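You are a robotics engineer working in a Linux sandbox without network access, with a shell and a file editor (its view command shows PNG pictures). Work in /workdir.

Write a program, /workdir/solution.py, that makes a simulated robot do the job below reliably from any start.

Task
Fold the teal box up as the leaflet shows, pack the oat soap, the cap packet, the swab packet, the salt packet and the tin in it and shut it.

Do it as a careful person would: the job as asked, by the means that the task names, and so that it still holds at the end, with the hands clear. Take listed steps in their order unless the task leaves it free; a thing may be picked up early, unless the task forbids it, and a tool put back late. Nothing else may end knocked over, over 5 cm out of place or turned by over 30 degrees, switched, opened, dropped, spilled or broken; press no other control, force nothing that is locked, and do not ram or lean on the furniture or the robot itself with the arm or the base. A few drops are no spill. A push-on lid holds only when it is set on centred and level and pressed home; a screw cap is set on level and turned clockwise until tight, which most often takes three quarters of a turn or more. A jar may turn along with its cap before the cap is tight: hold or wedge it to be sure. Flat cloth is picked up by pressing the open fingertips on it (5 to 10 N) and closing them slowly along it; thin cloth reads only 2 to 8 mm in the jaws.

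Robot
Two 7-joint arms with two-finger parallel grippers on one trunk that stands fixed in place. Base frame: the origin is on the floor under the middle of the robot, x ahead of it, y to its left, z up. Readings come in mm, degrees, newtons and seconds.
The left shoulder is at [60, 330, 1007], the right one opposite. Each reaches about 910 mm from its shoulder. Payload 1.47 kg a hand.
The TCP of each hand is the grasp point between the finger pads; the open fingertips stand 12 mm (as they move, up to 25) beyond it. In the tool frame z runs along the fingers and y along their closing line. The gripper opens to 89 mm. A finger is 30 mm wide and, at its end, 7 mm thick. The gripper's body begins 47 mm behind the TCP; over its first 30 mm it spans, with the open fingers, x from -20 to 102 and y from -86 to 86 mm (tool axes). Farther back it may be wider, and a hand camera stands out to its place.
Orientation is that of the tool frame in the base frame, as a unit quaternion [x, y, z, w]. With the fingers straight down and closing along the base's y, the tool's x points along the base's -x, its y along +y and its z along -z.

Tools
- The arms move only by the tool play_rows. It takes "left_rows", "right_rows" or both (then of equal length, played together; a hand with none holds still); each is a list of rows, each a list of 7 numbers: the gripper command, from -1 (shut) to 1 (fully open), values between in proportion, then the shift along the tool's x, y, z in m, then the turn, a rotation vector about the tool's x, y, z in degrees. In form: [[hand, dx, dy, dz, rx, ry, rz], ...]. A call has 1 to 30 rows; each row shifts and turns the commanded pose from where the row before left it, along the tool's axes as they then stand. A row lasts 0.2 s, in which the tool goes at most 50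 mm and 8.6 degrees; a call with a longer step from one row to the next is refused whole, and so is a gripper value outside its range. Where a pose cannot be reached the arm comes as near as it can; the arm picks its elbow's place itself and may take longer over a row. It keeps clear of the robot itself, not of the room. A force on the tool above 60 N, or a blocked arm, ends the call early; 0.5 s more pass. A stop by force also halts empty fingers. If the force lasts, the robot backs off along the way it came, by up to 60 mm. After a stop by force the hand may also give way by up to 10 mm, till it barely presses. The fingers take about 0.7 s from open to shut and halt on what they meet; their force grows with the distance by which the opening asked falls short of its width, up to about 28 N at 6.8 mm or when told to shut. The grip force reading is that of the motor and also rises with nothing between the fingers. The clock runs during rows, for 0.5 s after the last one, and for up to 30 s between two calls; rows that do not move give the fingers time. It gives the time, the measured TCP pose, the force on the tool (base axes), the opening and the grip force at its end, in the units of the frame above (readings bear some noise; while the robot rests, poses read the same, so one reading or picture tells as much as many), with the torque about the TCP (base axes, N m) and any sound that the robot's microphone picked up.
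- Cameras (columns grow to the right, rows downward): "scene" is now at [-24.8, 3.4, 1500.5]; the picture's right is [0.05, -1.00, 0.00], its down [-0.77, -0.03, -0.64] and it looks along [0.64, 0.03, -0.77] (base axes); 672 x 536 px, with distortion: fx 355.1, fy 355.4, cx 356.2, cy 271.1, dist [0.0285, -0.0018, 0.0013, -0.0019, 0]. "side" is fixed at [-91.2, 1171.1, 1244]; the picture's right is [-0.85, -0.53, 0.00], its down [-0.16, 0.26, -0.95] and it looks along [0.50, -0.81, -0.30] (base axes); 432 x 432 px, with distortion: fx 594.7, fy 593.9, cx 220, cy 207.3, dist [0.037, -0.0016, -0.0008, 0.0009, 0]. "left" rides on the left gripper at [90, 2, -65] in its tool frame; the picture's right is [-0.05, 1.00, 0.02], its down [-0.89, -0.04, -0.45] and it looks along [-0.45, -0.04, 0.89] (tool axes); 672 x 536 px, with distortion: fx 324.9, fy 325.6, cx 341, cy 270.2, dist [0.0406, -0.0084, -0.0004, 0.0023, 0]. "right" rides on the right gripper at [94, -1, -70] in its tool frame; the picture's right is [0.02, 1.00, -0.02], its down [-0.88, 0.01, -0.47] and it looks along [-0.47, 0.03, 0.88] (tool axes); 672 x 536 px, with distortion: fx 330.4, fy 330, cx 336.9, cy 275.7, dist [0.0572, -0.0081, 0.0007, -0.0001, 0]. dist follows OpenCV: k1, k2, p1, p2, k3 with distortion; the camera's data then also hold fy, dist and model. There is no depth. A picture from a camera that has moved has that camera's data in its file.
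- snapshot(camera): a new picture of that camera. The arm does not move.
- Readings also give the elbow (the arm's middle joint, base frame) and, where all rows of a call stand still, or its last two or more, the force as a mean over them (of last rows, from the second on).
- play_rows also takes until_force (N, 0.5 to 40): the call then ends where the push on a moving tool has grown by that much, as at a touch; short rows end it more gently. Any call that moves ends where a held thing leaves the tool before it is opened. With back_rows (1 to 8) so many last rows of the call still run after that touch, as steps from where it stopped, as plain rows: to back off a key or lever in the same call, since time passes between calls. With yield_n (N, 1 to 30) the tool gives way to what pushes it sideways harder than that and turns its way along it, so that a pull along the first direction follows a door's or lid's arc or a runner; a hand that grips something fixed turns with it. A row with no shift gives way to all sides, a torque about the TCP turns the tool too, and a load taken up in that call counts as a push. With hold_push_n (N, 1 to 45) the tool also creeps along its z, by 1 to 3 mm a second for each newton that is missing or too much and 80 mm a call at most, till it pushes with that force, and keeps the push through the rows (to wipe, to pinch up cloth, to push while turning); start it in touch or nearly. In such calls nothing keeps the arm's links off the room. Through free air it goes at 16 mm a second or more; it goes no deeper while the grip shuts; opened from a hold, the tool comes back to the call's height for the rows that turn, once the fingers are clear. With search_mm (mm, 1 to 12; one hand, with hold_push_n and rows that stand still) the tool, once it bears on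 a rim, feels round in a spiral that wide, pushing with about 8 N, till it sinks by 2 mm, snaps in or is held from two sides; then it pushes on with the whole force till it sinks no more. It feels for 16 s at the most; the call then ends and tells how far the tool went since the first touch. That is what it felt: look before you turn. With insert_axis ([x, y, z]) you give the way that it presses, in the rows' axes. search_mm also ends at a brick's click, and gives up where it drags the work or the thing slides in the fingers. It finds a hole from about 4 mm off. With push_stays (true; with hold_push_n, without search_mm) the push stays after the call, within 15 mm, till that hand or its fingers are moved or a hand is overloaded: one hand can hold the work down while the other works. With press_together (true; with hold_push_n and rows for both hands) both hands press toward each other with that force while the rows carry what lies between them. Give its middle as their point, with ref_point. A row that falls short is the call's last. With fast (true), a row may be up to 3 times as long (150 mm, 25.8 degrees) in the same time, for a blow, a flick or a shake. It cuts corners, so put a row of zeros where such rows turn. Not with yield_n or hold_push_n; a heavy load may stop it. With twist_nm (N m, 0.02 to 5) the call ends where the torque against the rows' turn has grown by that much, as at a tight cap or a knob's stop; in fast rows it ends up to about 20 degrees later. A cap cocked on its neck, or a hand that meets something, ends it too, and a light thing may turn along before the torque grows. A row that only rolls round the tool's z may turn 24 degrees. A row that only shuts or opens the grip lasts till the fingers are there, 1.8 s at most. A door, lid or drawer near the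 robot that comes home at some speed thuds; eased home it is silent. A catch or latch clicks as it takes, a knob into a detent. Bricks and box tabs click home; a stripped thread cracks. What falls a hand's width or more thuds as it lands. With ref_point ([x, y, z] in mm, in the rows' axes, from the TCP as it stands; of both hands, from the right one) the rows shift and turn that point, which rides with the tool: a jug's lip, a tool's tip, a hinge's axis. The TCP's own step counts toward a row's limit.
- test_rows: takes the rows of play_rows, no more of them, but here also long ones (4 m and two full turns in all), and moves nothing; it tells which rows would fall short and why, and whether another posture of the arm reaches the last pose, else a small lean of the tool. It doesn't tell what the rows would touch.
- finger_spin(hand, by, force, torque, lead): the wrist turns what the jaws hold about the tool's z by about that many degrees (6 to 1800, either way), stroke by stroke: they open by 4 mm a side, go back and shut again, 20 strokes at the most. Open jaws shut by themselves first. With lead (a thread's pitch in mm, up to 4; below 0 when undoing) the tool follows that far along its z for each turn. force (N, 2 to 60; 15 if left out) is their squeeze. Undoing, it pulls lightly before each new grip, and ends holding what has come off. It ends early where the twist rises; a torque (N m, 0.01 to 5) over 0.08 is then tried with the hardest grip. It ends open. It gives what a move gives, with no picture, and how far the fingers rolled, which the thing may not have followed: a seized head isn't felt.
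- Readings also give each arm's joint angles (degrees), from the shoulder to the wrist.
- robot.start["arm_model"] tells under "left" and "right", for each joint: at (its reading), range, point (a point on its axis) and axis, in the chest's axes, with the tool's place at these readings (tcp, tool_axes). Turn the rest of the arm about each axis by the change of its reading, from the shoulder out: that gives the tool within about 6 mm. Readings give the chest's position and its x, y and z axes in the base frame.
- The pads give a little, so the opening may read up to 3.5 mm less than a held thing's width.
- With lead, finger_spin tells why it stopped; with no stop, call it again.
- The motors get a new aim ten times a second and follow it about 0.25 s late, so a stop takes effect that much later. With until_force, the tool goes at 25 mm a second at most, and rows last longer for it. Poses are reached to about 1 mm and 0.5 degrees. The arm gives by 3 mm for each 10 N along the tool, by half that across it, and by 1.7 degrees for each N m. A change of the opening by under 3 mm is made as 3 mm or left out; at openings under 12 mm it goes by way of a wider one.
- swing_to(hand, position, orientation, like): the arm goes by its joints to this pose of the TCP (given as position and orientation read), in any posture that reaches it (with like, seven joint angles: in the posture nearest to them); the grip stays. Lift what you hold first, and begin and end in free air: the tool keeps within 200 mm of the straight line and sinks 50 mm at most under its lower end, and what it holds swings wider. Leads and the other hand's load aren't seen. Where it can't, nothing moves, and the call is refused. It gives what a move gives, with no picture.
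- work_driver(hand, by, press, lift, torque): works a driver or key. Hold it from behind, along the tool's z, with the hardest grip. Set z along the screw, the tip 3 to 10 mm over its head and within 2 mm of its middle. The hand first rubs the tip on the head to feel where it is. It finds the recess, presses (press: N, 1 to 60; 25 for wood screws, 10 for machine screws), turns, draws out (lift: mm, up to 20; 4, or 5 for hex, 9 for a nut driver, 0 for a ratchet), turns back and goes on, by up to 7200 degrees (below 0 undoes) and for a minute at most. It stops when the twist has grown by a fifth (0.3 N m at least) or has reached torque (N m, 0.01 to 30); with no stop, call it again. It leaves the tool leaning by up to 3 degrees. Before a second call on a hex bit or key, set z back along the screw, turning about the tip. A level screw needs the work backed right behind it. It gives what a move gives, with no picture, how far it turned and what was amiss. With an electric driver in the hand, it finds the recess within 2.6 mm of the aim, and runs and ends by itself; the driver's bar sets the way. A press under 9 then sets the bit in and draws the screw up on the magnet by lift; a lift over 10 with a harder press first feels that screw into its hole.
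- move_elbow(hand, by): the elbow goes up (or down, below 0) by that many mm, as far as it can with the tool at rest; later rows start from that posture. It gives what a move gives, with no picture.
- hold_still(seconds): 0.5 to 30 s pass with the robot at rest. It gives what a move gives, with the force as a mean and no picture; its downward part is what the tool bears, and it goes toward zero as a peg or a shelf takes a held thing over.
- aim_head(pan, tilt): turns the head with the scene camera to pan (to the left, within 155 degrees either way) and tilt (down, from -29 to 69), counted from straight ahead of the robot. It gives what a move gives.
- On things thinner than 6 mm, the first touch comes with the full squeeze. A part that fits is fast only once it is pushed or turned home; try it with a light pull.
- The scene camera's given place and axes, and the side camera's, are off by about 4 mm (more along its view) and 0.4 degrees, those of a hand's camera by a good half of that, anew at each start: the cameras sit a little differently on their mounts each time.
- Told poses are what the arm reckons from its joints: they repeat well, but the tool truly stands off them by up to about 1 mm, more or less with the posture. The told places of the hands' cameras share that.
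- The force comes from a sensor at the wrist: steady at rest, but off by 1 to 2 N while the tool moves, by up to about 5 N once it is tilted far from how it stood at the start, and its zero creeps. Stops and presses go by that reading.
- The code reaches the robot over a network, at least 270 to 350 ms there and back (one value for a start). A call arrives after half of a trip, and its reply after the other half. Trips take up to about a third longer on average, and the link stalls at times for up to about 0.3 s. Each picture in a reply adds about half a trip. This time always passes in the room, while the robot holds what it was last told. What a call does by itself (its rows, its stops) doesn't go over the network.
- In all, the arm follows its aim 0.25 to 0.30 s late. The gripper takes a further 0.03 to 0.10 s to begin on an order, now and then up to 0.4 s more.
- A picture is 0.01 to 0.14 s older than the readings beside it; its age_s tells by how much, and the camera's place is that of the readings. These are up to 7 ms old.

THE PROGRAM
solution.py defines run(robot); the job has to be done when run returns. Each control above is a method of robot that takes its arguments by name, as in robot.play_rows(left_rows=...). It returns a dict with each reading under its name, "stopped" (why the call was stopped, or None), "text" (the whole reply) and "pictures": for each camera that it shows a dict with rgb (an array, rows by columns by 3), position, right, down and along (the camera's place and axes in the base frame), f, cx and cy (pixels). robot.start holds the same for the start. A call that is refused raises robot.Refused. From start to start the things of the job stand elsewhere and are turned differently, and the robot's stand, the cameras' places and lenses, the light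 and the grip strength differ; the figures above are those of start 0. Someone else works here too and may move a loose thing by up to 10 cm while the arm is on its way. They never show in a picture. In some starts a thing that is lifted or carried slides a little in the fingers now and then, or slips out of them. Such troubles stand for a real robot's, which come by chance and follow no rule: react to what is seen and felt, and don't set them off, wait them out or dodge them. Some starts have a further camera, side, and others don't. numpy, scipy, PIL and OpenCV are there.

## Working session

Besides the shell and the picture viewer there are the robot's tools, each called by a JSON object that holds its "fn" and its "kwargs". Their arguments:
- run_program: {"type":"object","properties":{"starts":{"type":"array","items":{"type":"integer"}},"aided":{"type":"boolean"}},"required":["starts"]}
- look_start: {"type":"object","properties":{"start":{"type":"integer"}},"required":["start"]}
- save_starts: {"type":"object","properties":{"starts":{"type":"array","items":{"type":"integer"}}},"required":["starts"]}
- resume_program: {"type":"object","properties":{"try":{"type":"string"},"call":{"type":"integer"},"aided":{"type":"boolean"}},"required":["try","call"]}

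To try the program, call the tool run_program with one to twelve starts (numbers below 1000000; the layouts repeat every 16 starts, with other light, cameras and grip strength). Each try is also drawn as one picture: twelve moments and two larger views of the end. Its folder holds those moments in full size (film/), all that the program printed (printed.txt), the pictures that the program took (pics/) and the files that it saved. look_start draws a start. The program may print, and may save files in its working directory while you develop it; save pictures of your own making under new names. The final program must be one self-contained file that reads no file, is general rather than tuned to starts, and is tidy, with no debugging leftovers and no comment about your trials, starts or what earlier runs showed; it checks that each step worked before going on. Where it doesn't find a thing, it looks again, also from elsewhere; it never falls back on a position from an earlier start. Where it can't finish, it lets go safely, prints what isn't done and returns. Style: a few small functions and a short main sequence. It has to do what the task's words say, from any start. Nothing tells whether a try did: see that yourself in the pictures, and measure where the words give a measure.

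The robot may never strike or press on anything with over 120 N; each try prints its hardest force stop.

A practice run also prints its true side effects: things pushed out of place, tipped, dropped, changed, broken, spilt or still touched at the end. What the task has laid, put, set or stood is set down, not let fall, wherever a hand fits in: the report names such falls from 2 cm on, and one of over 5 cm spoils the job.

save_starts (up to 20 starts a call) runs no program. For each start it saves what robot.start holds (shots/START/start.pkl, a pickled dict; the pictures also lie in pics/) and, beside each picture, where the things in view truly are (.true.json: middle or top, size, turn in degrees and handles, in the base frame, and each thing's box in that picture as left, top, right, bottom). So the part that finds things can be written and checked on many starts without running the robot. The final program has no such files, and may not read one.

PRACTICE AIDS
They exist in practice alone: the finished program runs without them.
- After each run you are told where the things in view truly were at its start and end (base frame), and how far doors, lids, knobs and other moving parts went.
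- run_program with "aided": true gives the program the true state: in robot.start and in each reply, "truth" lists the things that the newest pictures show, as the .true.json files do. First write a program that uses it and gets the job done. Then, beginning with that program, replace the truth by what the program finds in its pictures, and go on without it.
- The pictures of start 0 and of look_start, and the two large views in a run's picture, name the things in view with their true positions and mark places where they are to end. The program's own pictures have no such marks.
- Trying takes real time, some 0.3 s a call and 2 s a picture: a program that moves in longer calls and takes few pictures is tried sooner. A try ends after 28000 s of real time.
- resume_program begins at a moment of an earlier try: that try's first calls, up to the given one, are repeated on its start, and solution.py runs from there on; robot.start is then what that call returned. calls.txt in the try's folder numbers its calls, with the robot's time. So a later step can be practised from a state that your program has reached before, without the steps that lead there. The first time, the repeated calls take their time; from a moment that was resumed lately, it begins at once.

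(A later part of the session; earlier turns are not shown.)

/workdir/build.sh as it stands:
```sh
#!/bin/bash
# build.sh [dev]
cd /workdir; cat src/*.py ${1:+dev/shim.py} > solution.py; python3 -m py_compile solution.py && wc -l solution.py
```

```bash
cd /workdir && cat src/6_pack.py src/7_main.py dev/shim.py; cat dev/last.sh; ls dev runs 2>/dev/null | head -100
```

```text
# ---------------------------------------------------------------- picking and placing

Site = namedtuple('Site', 'table sides leaflet places')

# Where each thing goes in the box: x, y, and whether the jaws take it by its ends.
SLOTS = {'cap packet': (-35, 50, False), 'tin': (36, 50, False), 'swab packet': (0, -28, False),
         'oat soap': (-48, -26, True), 'salt packet': (47, -26, True)}


def hand_shape(gap):
    """Points on the edges of the hand and its camera, in the tool frame."""
    finger, knuckle = gap / 2, 52 + .38 * gap
    flank = vec((15, finger + 7, 24), (15, finger + 12, 14), (15, finger + 12, -13), (15, knuckle, -36),
                (22, knuckle, -65), (45, 40, -85), (40, 40, -260))
    flank = np.vstack([flank, flank[::-1] * (-1, 1, 1)])
    camera = vec((30, 23, -60), (110, 23, -58), (121, 23, -80), (40, 23, -110))
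    return rim([shape * (1, side, 1) for shape in (flank, camera) for side in (1, -1)], 8)[0]


def look_down_at(arm, site, name):
    """The thing, and its neighbours, as the hand's camera sees them from above."""
    place = site.places[name]
    offset = (place - arm.shoulder)[:2]
    heading = bearing(offset) + arm.side * np.interp(np.linalg.norm(offset), (350, 550), (80, 0))
    arm.follow(Pose(place + 400 * UP, tool(heading, LENS_TILT, heading + 180), LENS, 89, FAST))
    view = arm.rig.look(arm.name)
    near = {other: spot_thing(view, other, at, 170, 1, lambda grid: 1) for other, at in site.places.items()
            if np.linalg.norm(at - place) < 200}
    return near.pop(name), list(near.values())


def choose_grasp(arm, site, thing, obstacles, by_ends):
    """The poses above, at and after the best grasp: upright and as asked if room and reach allow."""
    options = []
    for quarter in range(0, 360, 15 if thing.name == 'tin' else 90):
        ends = quarter % 180 == 90 and thing.length > thing.width
        width = thing.length if ends else thing.width
        heading, gap = thing.frame.yaw + quarter, min(width + 24, 89)
        if abs(nearest(heading - bearing(thing.frame.origin - arm.shoulder) + 10 * arm.side, 0)) > 160:
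            continue
        for pitch in range(-35, 31, 5):
            turn = tool(heading, pitch, heading)
            grasp = Pose(thing.frame.origin + (4 + (6, 15) @ abs(ray(pitch))) * UP, turn,
                         (finger_length(width) - 6) * UP, gap)
            tcp = grasp.point - turn.apply(grasp.at)
            if arm.stretch(tcp, turn) > 633:
                continue
            back = site.table.axes[:, 0] * min(0, 200 - site.table.local(tcp)[0])
            shifts = [-rise * turn.apply(UP) for rise in range(0, 280, 40)] + [30 * UP + f * back for f in (.2, .5, 1)]
            room = obstacles.query(np.vstack([tcp + shift + turn.apply(hand_shape(gap)) for shift in shifts]))[0].min()
            cost = abs(pitch) + 20 * (ends != by_ends) + 6 * max(0, 15 - room) + 6 * max(0, width - 72) - min(room, 30) / 10
            options.append((cost, grasp, width, pitch == 0 and ends == by_ends, room))
    if not options:
        raise Trouble(f'the {thing.name} is out of reach')
    return min(options, key=lambda option: option[0])[1:]


def pick_up(box, site, name):
    arm = box.rig.left if site.places[name][1] > 0 else box.rig.right
    thing, others = look_down_at(arm, site, name)
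    if thing.score < .55:
        raise Trouble(f'the {name} is not where it was')
    site.places[name] = thing.frame.origin
    faces = [site.leaflet.world(LEAFLET * (1, share, 1)) for share in np.linspace(.04, 1, 13)]
    faces += [site.leaflet.world([(0, y, 0), (154, y, 261), (193, y, 0)]) for y in (-170, 170)]
    faces += [other.frame.world(rectangle(other.length, other.width) + z * UP) for other in others for z in (8, 19)]
    grasp, width, upright, room = choose_grasp(arm, site, thing, KDTree(rim(faces, 5)[0]), SLOTS[name][2])
    note('grasp', thing, width, upright, room, lean_and_heading(grasp.turn))
    shaft = -grasp.turn.apply(UP)
    arm.follow(*[grasp._replace(point=grasp.point + shaft * rise / shaft[2], pace=FAST) for rise in (280, 150, 45)])
    again = spot_thing(arm.rig.look(arm.name), name, thing.frame.origin, 70, 1, lambda grid: 1)
    note('again', again)
    if again.score < .5 or np.linalg.norm(again.frame.origin - thing.frame.origin) > 15:
        raise Trouble(f'the {name} has moved')
    if arm.follow(grasp, until_force=5):
        raise Trouble(f'the fingers met something above the {name}')
    arm.follow(arm.moved(gap=width - 5), dwell=.6)
    note('gripped', arm.read('finger_gap'), arm.read('grasp_force'))
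    arm.follow(arm.moved(15 * UP))
    back = site.table.axes[:, 0] * min(0, 200 - site.table.local(arm.tcp)[0])
    return arm, grasp._replace(gap=arm.gap), upright, back


def put_down(arm, pose, height, back):
    """Carry what the hand holds at a height to a pose, lower it till it rests, and let go."""
    rise = (pose.point[2] + height - arm.where(pose.at)[2]) * UP
    arm.follow(arm.moved(15 * UP), arm.moved(15 * UP + back, pace=30), arm.moved(rise + back, pace=30),
               pose._replace(point=pose.point + height * UP, pace=30), pose._replace(point=pose.point + min(height, 65) * UP, pace=30))
    arm.rig.look(arm.name)
    arm.follow(pose._replace(point=pose.point - 3 * UP), until_force=3)
    note('down', arm.where(pose.at) - pose.point, arm.force(), arm.read('finger_gap'))
    arm.follow(arm.moved(gap=arm.read('finger_gap') + 10), dwell=.6)
    arm.follow(arm.moved(60 * UP), arm.moved(200 * UP, pace=FAST))
    arm.rig.look(arm.name)


def outside(frame, points, x, ys):
    """How far points lie outside the strip up to x and between the ys of a frame."""
    local = frame.local(points)
    return np.hypot(np.maximum(abs(local[..., 0]) - x, 0), local[..., 1] - np.clip(local[..., 1], *ys))


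def room_for_box(box, station, points):
    swept = [outside(frame, points, 150, (-215, 370)) for frame in between(box.frame, station)]
    return np.min([*swept, outside(station, points, 180, (-250, 400))], 0) > 60


def set_aside(box, site, station, name, held):
    arm, grasp, _, back = held
    spots = site.table.grid(np.arange(70, 260, 10), np.arange(site.sides[0] + 70, site.sides[1] - 70, 10)).reshape(-1, 3)
    reach = np.linalg.norm((spots - arm.shoulder)[:, :2], axis=1)
    apart = np.min([np.linalg.norm(spots - at, axis=1) for other, at in site.places.items() if other != name] + [reach], 0)
    free = room_for_box(box, station, spots) & (300 < reach) & (reach < 690)
    spot = spots[np.argmin(np.linalg.norm(spots - site.places[name], axis=1) + 10 * np.maximum(0, 130 - apart) + 1e4 * ~free)]
    put_down(arm, grasp._replace(point=grasp.point + spot - site.places[name]), 30, back)
    site.places[name] = spot


def clear_way(box, site, station):
    for name in KINDS:
        if not room_for_box(box, station, site.places[name]):
            held = pick_up(box, site, name)
            set_aside(box, site, station, name, held)
            held[0].park()


def pack(box, site, name):
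    held = pick_up(box, site, name)
    if not held[2]:
        set_aside(box, site, box.frame, name, held)
        held = pick_up(box, site, name)
    arm, grasp, _, back = held
    x, y, by_ends = SLOTS[name]
    over_lid = box.frame.local(site.places[name])[1] > 0
    put_down(arm, box.pose((x, y, 11), tool(0 if by_ends else -90), grasp.at, grasp.gap), 185 if over_lid else 70, back)
    del site.places[name]
    arm.park()
    box.locate()


# ---------------------------------------------------------------- the job

def survey(rig):
    """Find the blank, take the table's height by touch, and tune the cameras on the blank."""
    for arm in rig.arms:
        arm.park()
    rig.reply = rig.robot.aim_head(pan=0, tilt=52)
    blank, views = find_blank(rig.look('scene')), []
    middle = np.minimum(blank.world((0, 75, 390)), (560, 1e4, 1e4))
    for arm in rig.arms:
        for heading in 90 * arm.side, -90 * arm.side:
            arm.follow(Pose(middle + (0, heading, 0), tool(heading), LENS, 89, FAST))
            views.append(rig.look(arm.name))
        if arm is rig.right:
            arm.follow(Pose(blank.origin + 45 * UP, tool(90), pace=FAST))
            if not arm.follow(arm.moved(-80 * UP, pace=3), until_force=3):
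                raise Trouble('the fingers did not reach the table')
            note('touch', arm.where(), arm.force())
            blank.origin[2] = arm.where()[2] - CARD / 2
            arm.follow(arm.moved(10 * UP), arm.moved(200 * UP, pace=FAST))
        arm.park()
    scene = rig.look('scene')
    blank, agreeing = align([scene, *views], [*map(tealness, [scene, *views])], blank, box_faces({}),
                            rig.camera_errors.values())
    table, sides = find_table(scene, views, blank.origin[2] - CARD / 2)
    leaflet = find_leaflet(scene, table)
    hidden = scene.cover([leaflet.world(LEAFLET), leaflet.world(LEAFLET * (1.25, 1, 0))])
    places = find_things(scene, table.grid(np.arange(6, 600, 3), np.arange(sides[0] + 20, sides[1] - 20, 3)), hidden)
    return Box(rig, blank), Site(table, sides, leaflet, places)


def work_place(box, site):
    """Along the table's edge, between the arms, with the near panels overhanging."""
    start = site.table.moved((108, 0, 0))
    return start.moved((0, -120 * box.frame.flip - start.origin[1], CARD / 2))._replace(flip=box.frame.flip)


def prepare(box, site):
    station = work_place(box, site)
    clear_way(box, site, station)
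    for _ in range(3):
        if np.linalg.norm(box.frame.world((0, 250, 0)) - station.world((0, 250, 0))) > 8 or np.linalg.norm(box.frame.origin - station.origin) > 8:
            slide(box, station)

# ===== dev shim
import pickle, traceback, sys, os
np.set_printoptions(suppress=True, precision=1, linewidth=250, legacy='1.25')
LOG = open('log.txt', 'w'); DET = open('detail.txt', 'w'); T = {}; REC = []; G = {}
def note(*a):
    for f in (LOG, DET): print(f"[{G['spy'].n} t{G['spy'].t:.0f}]", *a, file=f, flush=True)
def tname(name):
    far, near = ('right', 'left') if abs(T['teal box']['yaw']) < 90 else ('left', 'right')
    return 'teal box ' + name.replace('far', far).replace('near', near).replace('wing', 'lid wing').replace('flap', 'lid flap')
def tangles(): return {n: T[tname(n)]['now'] for n in PANELS if T and tname(n) in T}
AB = {'far side': 'fS', 'near side': 'nS', 'far front ear': 'fFE', 'near front ear': 'nFE', 'far back ear': 'fBE', 'near back ear': 'nBE', 'front wall': 'FW', 'wall top': 'WT', 'inner wall': 'IW', 'back wall': 'BW', 'lid': 'LID', 'far wing': 'fW', 'near wing': 'nW', 'flap': 'FL'}
def tstr(fresh=False): return ' '.join(f"{AB[n]}={a:.0f}" + ('' if T[tname(n)]['n'] >= G['spy'].n - 3 else '?') for n, a in tangles().items() if abs(a) > 1.5 and (not fresh or T[tname(n)]['n'] == G['spy'].n))
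def terr(fr):
    if not T: return fr.origin, round(fr.yaw, 1)
    t = T['teal box']; return fr.local(vec(*t['centre']) + vec(*1.2 * ray(t['yaw'] + 90), 0)), round(nearest(t['yaw'] - fr.yaw, 0, 180), 1), t['tilt']
class Spy:
    def __init__(s, r): s.r, s.n, s.t, s.start, s.Refused = r, 0, 0, r.start, r.Refused; s.take(r.start)
    def take(s, rep):
        s.t = rep.get('t', s.t)
        for t in rep.get('truth', []): T[t['name']] = dict(t, n=s.n)
    def __getattr__(s, k):
        def call(**kw):
            rep = getattr(s.r, k)(**kw); s.n += 1; s.take(rep)
            who = [f.name for f in traceback.extract_stack()[:-1] if f.name not in ('follow', 'run', '<module>', 'call', '<listcomp>', '<lambda>')][-2:]
            if k == 'snapshot':
                p = dict(rep['pictures'][kw['camera']]); p['rgb'] = cv2.imencode('.png', p['rgb'])[1]
                REC.append(dict(n=s.n, who=who, cam=kw['camera'], pic=p, truth=dict(T), reply={a: b for a, b in G['rig'].reply.items() if a not in ('pictures', 'truth', 'text')}))
                return rep
            extra = [l for l in rep['text'].split('\n') if not l.startswith(('t:', 'left_', 'right_', 'chest', 'head pan')) and 'joints allow' not in l and 'changed by as much' not in l]
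            if extra and k == 'play_rows' and not ('until_force' in kw and rep['stopped']): note('  !!', who, ' '.join(extra)[:260])
            b = G.get('box'); o = ''
            for h in ('left', 'right'):
                if h + '_rows' in kw or kw.get('hand') == h:
                    p = rep[h + '_position'] + Rot.from_quat(rep[h + '_orientation']).apply(TIP); F = vec(*rep[h + '_force'])
                    if b: p, F = b.frame.local(p), F @ b.frame.axes
                    o += f" {h[0].upper()} {p} F{F} g{rep[h + '_finger_gap']:.0f} q{[round(q) for q in rep[h + '_joint angles']]}"
            if o: print(s.n, f't{s.t:.0f}', '/'.join(who), ' '.join(o.split()), tstr(True), terr(b.frame) if b and T else '', file=DET, flush=True)
            return rep
        return call
_locate = Box.locate
def locate(s):
    old = s.frame; r = _locate(s); note('locate', r, 'moved', old.local(s.frame.origin)[:2], round(s.frame.yaw - old.yaw, 1), 'err', *terr(s.frame)); REC[-1]['box'] = tuple(old), dict(s.angles); return r
def measure(s, name):
    s.views = [s.rig.look(c) for c in ('scene', 'left', 'right')]
    s.angles.update(tangles()); note('measure', name, tstr(), 'err', *terr(s.frame)); REC[-1]['box'] = tuple(s.frame), dict(s.angles); REC[-1]['name'] = name
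    return s.angles.get(name)
Box.locate, Box.measure = locate, measure
def run(robot):
    G['spy'] = robot = Spy(robot); G['rig'] = rig = Rig(robot)
    try:
        box, site = survey(rig); G['box'] = box
        note('survey', box.frame, terr(box.frame), site)
        def pack_all(box):
            for arm in rig.arms: box.stand_by(arm); arm.park()
            box.locate()
            for name in SLOTS: pack(box, site, name); note(name, box.frame.local(vec(*T[name]['centre'])), SLOTS[name], round(T[name]['yaw'] - box.frame.yaw), T[name]['tilt'])
            box.stand_by(box.front)
        prepare(box, site)
        for f in (fold_sides, fold_ears, fold_front, fold_lid_rim, fold_back, pack_all, shut_lid):
            note('=====', f.__name__); f(box)
        for arm in rig.arms: box.stand_by(arm); arm.park()
        note('END', tstr())
    except Exception: note(traceback.format_exc()[-700:], tstr())
    pickle.dump((REC, rig.camera_errors), open('rec.pkl', 'wb'))
#!/bin/bash
cd /workdir/runs; for d in $(ls -d * | sort -n | tail -${1:-1}); do echo "== $d"; grep -v "changed by as much" $d/log.txt | cut -c1-330; done; date
dev:
back053.py
close055.py
close056.py
crease_pinned.py
e1.py
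e2.py
e3.py
e4.py
e5.py
e6.py
e7.py
e8.py
e9.py
last.sh
latch042.py
lib0.py
lib1.py
mont.py
off.py
roll_iwfirst.py
shim.py
survey.py
vis.py
x1.py
x2.py

runs:
002_start0
003_start0
004_start0
005_start0
006_start12
007_start12
008_start12
009_start12
010_start12
011_start12
012_start12
013_start12
014_start12
015_start12
016_start12
017_start12
018_start12
019_start12
020_start12
021_start12
022_start12
023_start12
024_start12
025_start12
026_start12
027_start12
028_start12
029_start12
030_start12
031_start12
032_start12
033_start12
034_start12
035_start12
036_start12
037_start12
038_start12
039_start12
040_start12
041_start12
042_start12
043_start12
044_start12
045_start12
046_start12
047_start12
048_start12
049_start12
050_start12
051_start12
052_start12
053_start12
054_start12
055_start12
056_start12
058_start0
058_start1
058_start2
058_start3
059_start10
059_start11
059_start12
059_start13
059_start14
059_start15
059_start4
059_start5
059_start6
059_start7
059_start8
059_start9
```

```bash
cd /workdir && sed -i 's/\\\\$/\\/' src/5_fold.py && ./build.sh dev
```

```text
1043 solution.py
```

{"fn": "run_program", "kwargs": {"starts": [12,0], "aided": true}}

```text
start 12: the program ran to its end; ended at 946 s after 433 calls; force stops 0; side effects: none; picture: runs/061_start12/film.png
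truly, at the start (base frame, mm): teal box middle [436.0, -2.0, 747.0], turned 2.0 degrees; oat soap middle [665.0, -271.0, 756.0], turned 60.0 degrees; teal box inside top [436.0, -1.0, 748.0], turned 2.0 degrees; cap packet middle [547.0, 392.0, 755.0], turned 48.0 degrees; swab packet middle [532.0, -316.0, 755.0], turned 29.0 degrees; salt packet middle [751.0, -38.0, 755.0], turned 144.0 degrees; tin middle [474.0, 375.0, 755.0], turned 161.0 degrees; teal box inner wall middle [440.0, -175.0, 747.0], turned to -0.0 degrees (shut 90.0, open 0.0); teal box right front ear middle [549.0, -113.0, 747.0], turned to -0.0 degrees (shut 90.0, open 0.0); teal box wall top middle [440.0, -146.0, 747.0], turned to -0.0 degrees (shut 90.0, open 0.0); teal box front wall middle [439.0, -116.0, 747.0], turned to -0.0 degrees (shut 90.0, open 0.0); teal box lid middle [430.0, 222.0, 747.0], turned to 0.0 degrees (shut 90.0, open 0.0); teal box back wall middle [433.0, 112.0, 747.0], turned to -0.0 degrees (shut 90.0, open 0.0); teal box left lid wing middle [328.0, 224.0, 747.0], turned to 0.0 degrees (shut 90.0, open 0.0); teal box right lid wing middle [531.0, 229.0, 747.0], turned to 0.0 degrees (shut 90.0, open 0.0); teal box right side middle [546.0, 1.0, 747.0], turned to -0.0 degrees (shut 90.0, open 0.0)
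truly, at the end (base frame, mm): teal box middle [459.0, -118.0, 747.0], turned 4.0 degrees; oat soap middle [412.0, -146.0, 758.0], turned 93.0 degrees; teal box inside top [459.0, -117.0, 748.0], turned 4.0 degrees; cap packet middle [422.0, -67.0, 757.0], turned -87.0 degrees; swab packet middle [462.0, -147.0, 757.0], turned -87.0 degrees; salt packet middle [680.0, -45.0, 755.0], turned 144.0 degrees; tin middle [492.0, -66.0, 757.0], turned 84.0 degrees; teal box right side middle [543.0, -112.0, 774.0], turned to 89.1 degrees (shut 90.0, open 0.0); teal box right back ear middle [508.0, -29.0, 774.0], turned to 88.2 degrees (shut 90.0, open 0.0); teal box back wall middle [451.0, -6.0, 757.0], turned to 21.9 degrees (shut 90.0, open 0.0); teal box right front ear middle [520.0, -199.0, 774.0], turned to 89.6 degrees (shut 90.0, open 0.0); teal box right lid wing middle [520.0, 114.0, 778.0], turned to 94.8 degrees (shut 90.0, open 0.0); teal box inner wall middle [466.0, -200.0, 774.0], turned to 89.8 degrees (shut 90.0, open 0.0); teal box wall top middle [466.0, -203.0, 801.0], turned to 89.4 degrees (shut 90.0, open 0.0); teal box left back ear middle [398.0, -36.0, 774.0], turned to 86.8 degrees (shut 90.0, open 0.0); teal box front wall middle [466.0, -205.0, 774.0], turned to 89.5 degrees (shut 90.0, open 0.0)
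truly, parts that move: teal box inner wall turns from 90 (shut) to 0 (open) degrees: -0 at the start, -0 to 106.1 on the way, 89.8 at the end; teal box right front ear turns from 90 (shut) to 0 (open) degrees: -0 at the start, -36.2 to 157.9 on the way, 89.6 at the end; teal box wall top turns from 90 (shut) to 0 (open) degrees: -0 at the start, -0.2 to 97.9 on the way, 89.4 at the end; teal box front wall turns from 90 (shut) to 0 (open) degrees: -0 at the start, -0 to 90.4 on the way, 89.5 at the end; teal box lid turns from 90 (shut) to 0 (open) degrees: 0 at the start, -29.6 to 1.3 on the way, -29.4 at the end; teal box back wall turns from 90 (shut) to 0 (open) degrees: -0 at the start, -0 to 22.5 on the way, 21.9 at the end; teal box left lid wing turns from 90 (shut) to 0 (open) degrees: 0 at the start, 0 to 162.4 on the way, 94.9 at the end; teal box right lid wing turns from 90 (shut) to 0 (open) degrees: 0 at the start, 0 to 164.4 on the way, 94.8 at the end

start 0: the program ran to its end; ended at 283 s after 123 calls; force stops 0; side effects: guest box front is still touched; guest box left front ear is still touched; picture: runs/061_start0/film.png
truly, at the start (base frame, mm): teal box middle [584.0, 24.0, 744.0], turned 27.0 degrees; oat soap middle [700.0, 462.0, 752.0], turned 68.0 degrees; teal box inside top [583.0, 25.0, 745.0], turned 27.0 degrees; cap packet middle [617.0, -381.0, 752.0], turned -132.0 degrees; swab packet middle [457.0, 432.0, 752.0], turned 65.0 degrees; salt packet middle [766.0, -243.0, 753.0], turned 56.0 degrees; tin middle [596.0, -233.0, 752.0], turned 86.0 degrees; teal box left lid wing middle [389.0, 181.0, 744.0], turned to 0.0 degrees (shut 90.0, open 0.0); teal box lid middle [481.0, 224.0, 744.0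], turned to 0.0 degrees (shut 90.0, open 0.0); teal box left back ear middle [434.0, 75.0, 744.0], turned to 0.0 degrees (shut 90.0, open 0.0); teal box lid flap middle [432.0, 319.0, 744.0], turned to 0.0 degrees (shut 90.0, open 0.0); teal box back wall middle [531.0, 126.0, 744.0], turned to -0.0 degrees (shut 90.0, open 0.0); teal box right lid wing middle [569.0, 274.0, 744.0], turned to 0.0 degrees (shut 90.0, open 0.0); teal box right back ear middle [630.0, 176.0, 744.0], turned to 0.0 degrees (shut 90.0, open 0.0); teal box left side middle [485.0, -26.0, 744.0], turned to -0.0 degrees (shut 90.0, open 0.0); teal box right side middle [682.0, 75.0, 744.0], turned to -0.0 degrees (shut 90.0, open 0.0)
truly, at the end (base frame, mm): teal box middle [583.0, 24.0, 744.0], turned 27.0 degrees; oat soap middle [700.0, 462.0, 752.0], turned 68.0 degrees; teal box inside top [582.0, 25.0, 745.0], turned 27.0 degrees; cap packet middle [583.0, -437.0, 752.0], turned -132.0 degrees; swab packet middle [441.0, 437.0, 752.0], turned 66.0 degrees; salt packet middle [521.0, -516.0, 753.0], turned 56.0 degrees; tin middle [452.0, -434.0, 752.0], turned 81.0 degrees; teal box left front ear middle [537.0, -128.0, 744.0], turned to -0.0 degrees (shut 90.0, open 0.0); teal box front wall middle [635.0, -78.0, 744.0], turned to -0.0 degrees (shut 90.0, open 0.0); teal box wall top middle [648.0, -104.0, 744.0], turned to 0.2 degrees (shut 90.0, open 0.0); teal box inner wall middle [662.0, -130.0, 744.0], turned to -0.0 degrees (shut 90.0, open 0.0); teal box left side middle [485.0, -27.0, 744.0], turned to 0.0 degrees (shut 90.0, open 0.0); teal box left back ear middle [433.0, 74.0, 744.0], turned to 0.0 degrees (shut 90.0, open 0.0); teal box right front ear middle [733.0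, -28.0, 744.0], turned to 0.0 degrees (shut 90.0, open 0.0); teal box right side middle [681.0, 74.0, 744.0], turned to 0.0 degrees (shut 90.0, open 0.0); teal box back wall middle [531.0, 125.0, 744.0], turned to -0.0 degrees (shut 90.0, open 0.0)
truly, parts that move: teal box left lid wing turns from 90 (shut) to 0 (open) degrees: 0 at the start, 0 to 0.1 on the way, 0.1 at the end; teal box lid turns from 90 (shut) to 0 (open) degrees: 0 at the start, 0 to 0 on the way, 0 at the end; teal box left back ear turns from 90 (shut) to 0 (open) degrees: 0 at the start, 0 to 0 on the way, 0 at the end; teal box lid flap turns from 90 (shut) to 0 (open) degrees: 0 at the start, 0 to 0 on the way, 0 at the end; teal box back wall turns from 90 (shut) to 0 (open) degrees: -0 at the start, -0 to -0 on the way, -0 at the end; teal box right lid wing turns from 90 (shut) to 0 (open) degrees: 0 at the start, 0 to 0.1 on the way, 0.1 at the end; teal box right back ear turns from 90 (shut) to 0 (open) degrees: 0 at the start, 0 to 0 on the way, 0 at the end; teal box left side turns from 90 (shut) to 0 (open) degrees: -0 at the start, -0 to -0 on the way, 0 at the end
```

```bash
cd /workdir && dev/last.sh 2
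```

```text
== 061_start0
[19 t47] touch [583.1  24.3 744.7] [ 0.1 -0.2  0.6]
[23 t53] survey Frame(origin=array([582.2,  25.1, 743.9]), yaw=27.02370405548787, flip=1) (array([ 1.1, -0.6,  0.1]), -0.0, 0) Site(table=Frame(origin=array([341.9,  -7.5, 743.1]), yaw=-1.25, flip=1), sides=[-574, 774], leaflet=Frame(origin=array([813.4,  57.3, 743.1]), yaw=-1.5, flip=1), places={'cap packet': array([ 604. , -37
[25 t60] grasp Thing(score=0.9281219146738598, name='cap packet', frame=Frame(origin=array([ 616.5, -380.8,  743.1]), yaw=-42, flip=1), length=50.10000000000001, width=50.10000000000001) 50.10000000000001 True 77.18875362011244 (array([-0.,  0.,  0.]), -42.0)
[27 t69] again Thing(score=0.9312204783603898, name='cap packet', frame=Frame(origin=array([ 620.1, -381.3,  743.1]), yaw=-42, flip=1), length=46.7, width=46.7)
[29 t75] gripped 49.3 13.1
[33 t82] down [ 1.  -0.4  0.2] [0.  0.  0.6] 49.3
[40 t95] grasp Thing(score=0.9616449016022987, name='tin', frame=Frame(origin=array([ 596.1, -233.2,  743.1]), yaw=-3, flip=1), length=40.5, width=40.5) 40.5 True 78.31968827759783 (array([-0.,  0.,  0.]), -3.0000000000000004)
[42 t108] again Thing(score=0.9223682034071982, name='tin', frame=Frame(origin=array([ 597.5, -233. ,  743.1]), yaw=-39, flip=1), length=40.5, width=40.5)
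[44 t114] gripped 41.7 18.9
[48 t122] down [-1.   0.8 -1.2] [-0.1  0.2  0.4] 41.2
[55 t134] grasp Thing(score=0.9617585088551125, name='swab packet', frame=Frame(origin=array([456. , 431.5, 743.1]), yaw=66, flip=1), length=70.98400000000001, width=31.756) 31.756 True 333.15317197825425 (array([-0., -0.,  0.]), 66.0)
[57 t140] again Thing(score=0.9484431346599268, name='swab packet', frame=Frame(origin=array([456.9, 433.2, 743.1]), yaw=63, flip=1), length=68.4, width=30.6)
[59 t146] gripped 31.1 15.9
[63 t152] down [-0.9 -0.6  0. ] [0.2 0.3 1. ] 31.1
[70 t165] grasp Thing(score=0.870737624940055, name='salt packet', frame=Frame(origin=array([ 764.6, -242.6,  743.1]), yaw=57, flip=1), length=54.208000000000006, width=38.720000000000006) 54.208000000000006 False 35.24685486940934 (array([-2.7, -4.2,  0. ]), 147.0)
[72 t174] again Thing(score=0.8796722922337643, name='salt packet', frame=Frame(origin=array([ 765.8, -244.6,  743.1]), yaw=57, flip=1), length=56.11200000000001, width=40.08000000000001)
[74 t180] gripped 54.9 15.9
[78 t189] down [-1.4  0.5  1.2] [0.2 0.2 0.5] 54.9
[91 t221] locate 27 moved [-15.1   9.5] -12.2 err [114.2 166.4   0.1] 40.5 0
[99 t236] locate 33 moved [-14.2  18.6] -13.4 err [111.9 159.7   0.1] 41.7 0
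[107 t252] locate 29 moved [-16.6  10. ] -12.6 err [114.8 166.1   0.1] 40.9 0
[107 t252] ===== fold_sides
[115 t268] locate 14 moved [1.2 2.1] 1.2 err [117.  161.6   0.1] 39.7 0
[123 t283] Traceback (most recent call last):
  File "solution.py", line 1039, in run
    note('=====', f.__name__); f(box)
                               ~^^^^^
  File "solution.py", line 641, in fold_sides
    fold_up(box, box.front, name, 22, -20, TOE, 158)
    ~~~~~~~^^^^^^^^^^^^^^^^^^^^^^^^^^^^^^^^^^^^^^^^^
  File "solution.py", line 632, in fold_up
    prise(box, arm, part.hinge + (0, prise_at, 0), part.out, part.length, corner)
    ~~~~~^^^^^^^^^^^^^^^^^^^^^^^^^^^^^^^^^^^^^^^^^^^^^^^^^^^^^^^^^^^^^^^^^^^^^^^^
  File "solution.py", line 605, in prise
    raise Trouble('the fingers did not catch the edge of the card')
<run_path>.Trouble: the fingers did not catch the edge of the card
 
== 061_start12
[19 t45] touch [440.4  -8.6 747.2] [0.3 0.  0.8]
[23 t52] survey Frame(origin=array([435.5,  -0.9, 746.4]), yaw=1.4378011334775287, flip=1) (array([0.4, 0. , 0.6]), 0.6, 0) Site(table=Frame(origin=array([324.2,  22.7, 745.6]), yaw=4.0, flip=1), sides=[-562, 780], leaflet=Frame(origin=array([753.1, 268.2, 745.6]), yaw=-1.5, flip=1), places={'cap packet': array([539.1, 390.6, 74
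[25 t58] grasp Thing(score=0.9086135843909453, name='cap packet', frame=Frame(origin=array([548.1, 393.2, 745.6]), yaw=-42, flip=1), length=50.10000000000001, width=50.10000000000001) 50.10000000000001 True 19.04688067062652 (array([-0., -0.,  0.]), 48.00000000000001)
[27 t66] again Thing(score=0.7018028112752565, name='cap packet', frame=Frame(origin=array([549.4, 396.1, 745.6]), yaw=-42, flip=1), length=46.7, width=46.7)
[29 t71] gripped 49.2 11.0
[33 t78] down [ 0.6 -0.1 -0. ] [ 0.3 -0.3  0.5] 49.2
[40 t90] grasp Thing(score=0.9215944015311254, name='tin', frame=Frame(origin=array([474.2, 376.4, 745.6]), yaw=-6, flip=1), length=42.03, width=42.03) 42.03 True 58.16874230847771 (array([-0.,  0.,  0.]), -6.000000000000001)
[42 t106] again Thing(score=0.8827189500813829, name='tin', frame=Frame(origin=array([477.5, 375. , 745.6]), yaw=-57, flip=1), length=40.5, width=40.5)
[44 t112] gripped 42.8 18.2
[48 t118] down [-0.7 -0.5  1. ] [0.4 0.1 0.5] 42.8
[55 t129] grasp Thing(score=0.9110150586938732, name='swab packet', frame=Frame(origin=array([ 531.7, -316. ,  745.6]), yaw=30, flip=1), length=76.15200000000002, width=34.068000000000005) 34.068000000000005 True 67.24674912061872 (array([-0., -0.,  0.]), 29.999999999999996)
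[57 t137] again Thing(score=0.8828818914368497, name='swab packet', frame=Frame(origin=array([ 533.5, -315.1,  745.6]), yaw=27, flip=1), length=76.15200000000002, width=34.068000000000005)
[59 t142] gripped 33.2 13.1
[63 t149] down [0.7 0.4 0.4] [ 0.3 -0.2  0.4] 33.2
[70 t160] grasp Thing(score=0.8387748681042654, name='oat soap', frame=Frame(origin=array([ 667.2, -270.4,  745.6]), yaw=60, flip=1), length=60.984, width=41.624) 60.984 True 255.63387827178863 (array([ 0., -0.,  0.]), 150.0)
[72 t170] again Thing(score=0.9453305561548213, name='oat soap', frame=Frame(origin=array([ 665.3, -271.7,  745.6]), yaw=60, flip=1), length=56.7, width=38.7)
[74 t175] gripped 60.8 14.2
[78 t184] down [-0.2  0.6  1. ] [0.1 0.4 0.6] 60.8
[91 t212] locate 951 moved [ 6.  10.9] 0.3 err [ 0.2 -0.5  0.6] -0.3 0
[99 t227] locate 964 moved [3.  0.7] 0.3 err [ 0.5 -0.1  0.6] -0.3 0
[99 t227] ===== fold_sides
[107 t240] locate 570 moved [ 0.3 -1. ] 0.0 err [0.2 0.9 0.6] -0.4 0
[121 t273] measure far side fS=88 fFE=-16 fBE=-16 err [ 0.1 -0.1  0.6] -0.4 0
[130 t291] locate 530 moved [-1.1 -0. ] -0.2 err [0.3 0.9 0.6] -0.2 0
[148 t328] measure near side fS=88 fFE=-16 fBE=-16 nS=88 nFE=-17 nBE=-17 err [4.3 0.6 0.6] 0.8 0
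[148 t328] ===== fold_ears
[157 t344] locate 683 moved [ 4.1 -0.2] 0.8 err [0.1 0.9 0.6] 0.1 0
[164 t363] measure near front ear fS=88 fFE=-16? fBE=-16 nS=79 nFE=89 nBE=-17 err [0.1 0.9 0.6] 0.1 0
[171 t380] measure far front ear fS=78 fFE=89 fBE=-16 nS=79 nFE=89 nBE=-17 err [0.1 0.9 0.6] 0.1 0
[180 t395] locate 804 moved [0.5 2.6] 0.0 err [-0.4 -1.7  0.6] 0.1 0
[187 t414] measure near back ear fS=78 fFE=89 fBE=-16? nS=77 nFE=89 nBE=87 err [-0.4 -1.7  0.6] 0.1 0
[194 t432] measure far back ear fS=75 fFE=89 fBE=88 nS=77 nFE=89 nBE=87 err [ 0.6 -1.8  0.6] 0.1 0
[201 t442] measure far side fS=89 fFE=89 fBE=88 nS=77 nFE=89 nBE=87 err [-0.4 -1.7  0.6] 0.1 0
[208 t452] measure near side fS=89 fFE=89 fBE=88 nS=89 nFE=89 nBE=87 err [ 0.6 -1.8  0.6] 0.1 0
[208 t452] ===== fold_front
[217 t467] locate 543 moved [ 1.  -2.1] -0.3 err [-0.4  0.2  0.6] 0.3 0
[232 t501] measure front wall fS=89 fFE=89 fBE=88 FW=89? WT=52 IW=52 nS=89 nFE=89 nBE=87 err [0.7 1.2 0.6] -0.7 0
[240 t530]   !! ['fold_front', 'press'] heard: click, click
[245 t533] measure front wall fS=89 fFE=90? fBE=88 FW=90 WT=90 IW=90 nS=90 nFE=90 nBE=87 err [0.7 1.2 0.6] -0.7 0
[245 t533] ===== fold_lid_rim
[254 t552] locate 587 moved [1.  2.7] -0.2 err [-0.3 -1.6  0.6] -0.4 0
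[268 t584] measure far wing fS=89 fFE=90? fBE=88 FW=90? WT=90? IW=90? fW=96 nS=90 nFE=90? nBE=87 err [ 0.7 -1.7  0.6] 0.6 0
[277 t600] locate 654 moved [0.  0.4] 0.1 err [ 0.7 -1.1  0.6] 0.4 0
[294 t636] measure near wing fS=89 fFE=90? fBE=88 FW=90? WT=90? IW=90? fW=95 nS=90 nFE=90? nBE=87 nW=95 err [-0.3 -1.   0.6] -0.6 0
[303 t650] locate 633 moved [0.4 0.3] -0.4 err [-0.7 -1.3  0.6] -0.2 0
[315 t674] measure flap fS=89 fFE=90? fBE=88 FW=90? WT=90? IW=90? fW=95 FL=48 nS=90 nFE=90? nBE=87 nW=95 err [ 0.3 -2.4  0.6] -0.2 0
[315 t674] ===== fold_back
[325 t688] locate 847 moved [ 0.4 -3.2] 0.1 err [-0.1  0.8  0.6] -0.3 0
[337 t730] measure back wall fS=89 fFE=90 fBE=88? FW=90 WT=90 IW=90 LID=-4? fW=95? FL=37 nS=90 nFE=90 nBE=87? nW=95 err [ 0.7 -2.2  0.6] -0.3 0
[337 t730] ===== pack_all
[351 t754] locate 528 moved [ 0.9 -0.5] -1.5 err [-1.   1.3  0.6] 1.2 0
[353 t758] grasp Thing(score=0.9096872188822531, name='cap packet', frame=Frame(origin=array([542.4, 496.3, 745.6]), yaw=-42, flip=1), length=50.10000000000001, width=50.10000000000001) 50.10000000000001 True 51.244216159744425 (array([-0., -0.,  0.]), 48.00000000000001)
[355 t765] again Thing(score=0.7691568222241651, name='cap packet', frame=Frame(origin=array([543.7, 499.2, 745.6]), yaw=-42, flip=1), length=46.7, width=46.7)
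[357 t771] gripped 48.8 11.9
[362 t785] down [3.6 1.3 6.9] [-0.1 -0.6  0.1] 48.8
[370 t794] locate 529 moved [ 0.1 -0.1] 0.0 err [-1.1  1.5  0.6] 1.2 0
[370 t794] cap packet [-32.5  53.9  10.6] (-35, 50, False) -90 0
[372 t799] grasp Thing(score=0.9158763195948977, name='tin', frame=Frame(origin=array([425.6, 439.7, 745.6]), yaw=-9, flip=1), length=42.03, width=42.03) 42.03 True 234.94650615407787 (array([-0.,  0.,  0.]), -9.0)
[374 t819] again Thing(score=0.8393287229303998, name='tin', frame=Frame(origin=array([438.1, 436.1, 745.6]), yaw=-12, flip=1), length=40.5, width=40.5)
[376 t824] gripped 42.4 18.6
[381 t838] down [ 1.   0.4 -2.1] [-1.3 -0.6  1. ] 42.4
[389 t847] locate 510 moved [ 6.6 -0.2] 0.1 err [-0.7  1.3  0.6] 1.1 0
[389 t847] tin [33.9 50.4 10.6] (36, 50, False) 81 0
[391 t851] grasp Thing(score=0.9328707198558902, name='swab packet', frame=Frame(origin=array([ 536.9, -425.1,  745.6]), yaw=30, flip=1), length=76.15200000000002, width=34.068000000000005) 34.068000000000005 True 55.785766707536084 (array([-0., -0.,  0.]), 29.999999999999996)
[393 t859] again Thing(score=0.8825743880454078, name='swab packet', frame=Frame(origin=array([ 537.7, -424.6,  745.6]), yaw=30, flip=1), length=76.15200000000002, width=34.068000000000005)
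[395 t865] gripped 33.2 13.0
[399 t876] down [ 0.5 -0.7 -0.4] [ 0.2 -0.1  0.2] 33.2
[407 t887] locate 500 moved [0.4 0.6] 0.1 err [-1.2  0.7  0.6] 1.0 0
[407 t887] swab packet [ -0.6 -28.5  10.6] (0, -28, False) -90 0
[409 t892] grasp Thing(score=0.8123707668919989, name='oat soap', frame=Frame(origin=array([ 427.4, -465. ,  745.6]), yaw=60, flip=1), length=58.842000000000006, width=40.162) 58.842000000000006 True 531.3172959420301 (array([-0.,  0.,  0.]), -30.00000000000003)
[411 t898] again Thing(score=0.9119170029872165, name='oat soap', frame=Frame(origin=array([ 427.9, -464.1,  745.6]), yaw=60, flip=1), length=58.842000000000006, width=40.162)
[413 t904] gripped 60.4 22.3
[417 t914] down [-1.2  0.7  0.4] [-0.3 -0.6  0.8] 60.0
[425 t923] locate 491 moved [0.6 0.3] 0.0 err [-1.7  1.4  0.6] 1.0 0
[425 t923] oat soap [-50.1 -25.3  11.6] (-48, -26, True) 90 0
[427 t928] grasp Thing(score=0.8884321507647195, name='salt packet', frame=Frame(origin=array([752. , -38.5, 745.6]), yaw=-36, flip=1), length=56.11200000000001, width=40.08000000000001) 56.11200000000001 False 59.44702084278809 (array([12.1, -8.8,  0. ]), -126.00000000000003)
[429 t936] again Thing(score=0.7406116977316681, name='salt packet', frame=Frame(origin=array([749.1, -42.5, 745.6]), yaw=-36, flip=1), length=52.304, width=37.36)
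[431 t942] gripped 56.8 22.8
[433 t946]   !! ['set_aside', 'put_down'] stopped in row 8 (right hand): the held thing left the tool; the commanded pose is now the measured one
[433 t946] ^^^^^^^^^^^^^^^^^^^^^^^^^^^^^^^^^^^^^^^^^^^^^^^^^^^^^^^^^^^^^
               pose._replace(point=pose.point + height * UP, pace=30), pose._replace(point=pose.point + min(height, 65) * UP, pace=30))
               ^^^^^^^^^^^^^^^^^^^^^^^^^^^^^^^^^^^^^^^^^^^^^^^^^^^^^^^^^^^^^^^^^^^^^^^^^^^^^^^^^^^^^^^^^^^^^^^^^^^^^^^^^^^^^^^^^^^^^^^^
  File "solution.py", line 147, in follow
    return self.rig.follow({self: poses}, **options)
           ~~~~~~~~~~~~~~~^^^^^^^^^^^^^^^^^^^^^^^^^^
  File "solution.py", line 208, in follow
    raise Trouble(stop or 'a pose is out of reach')
<run_path>.Trouble: stopped in row 8 (right hand): the held thing left the tool; the commanded pose is now the measured one
 fS=89 fFE=90 fBE=88 FW=90 WT=89 IW=90 BW=22 LID=-29? fW=95 FL=37? nS=90? nFE=90? nBE=87 nW=95?
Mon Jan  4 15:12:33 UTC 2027
```

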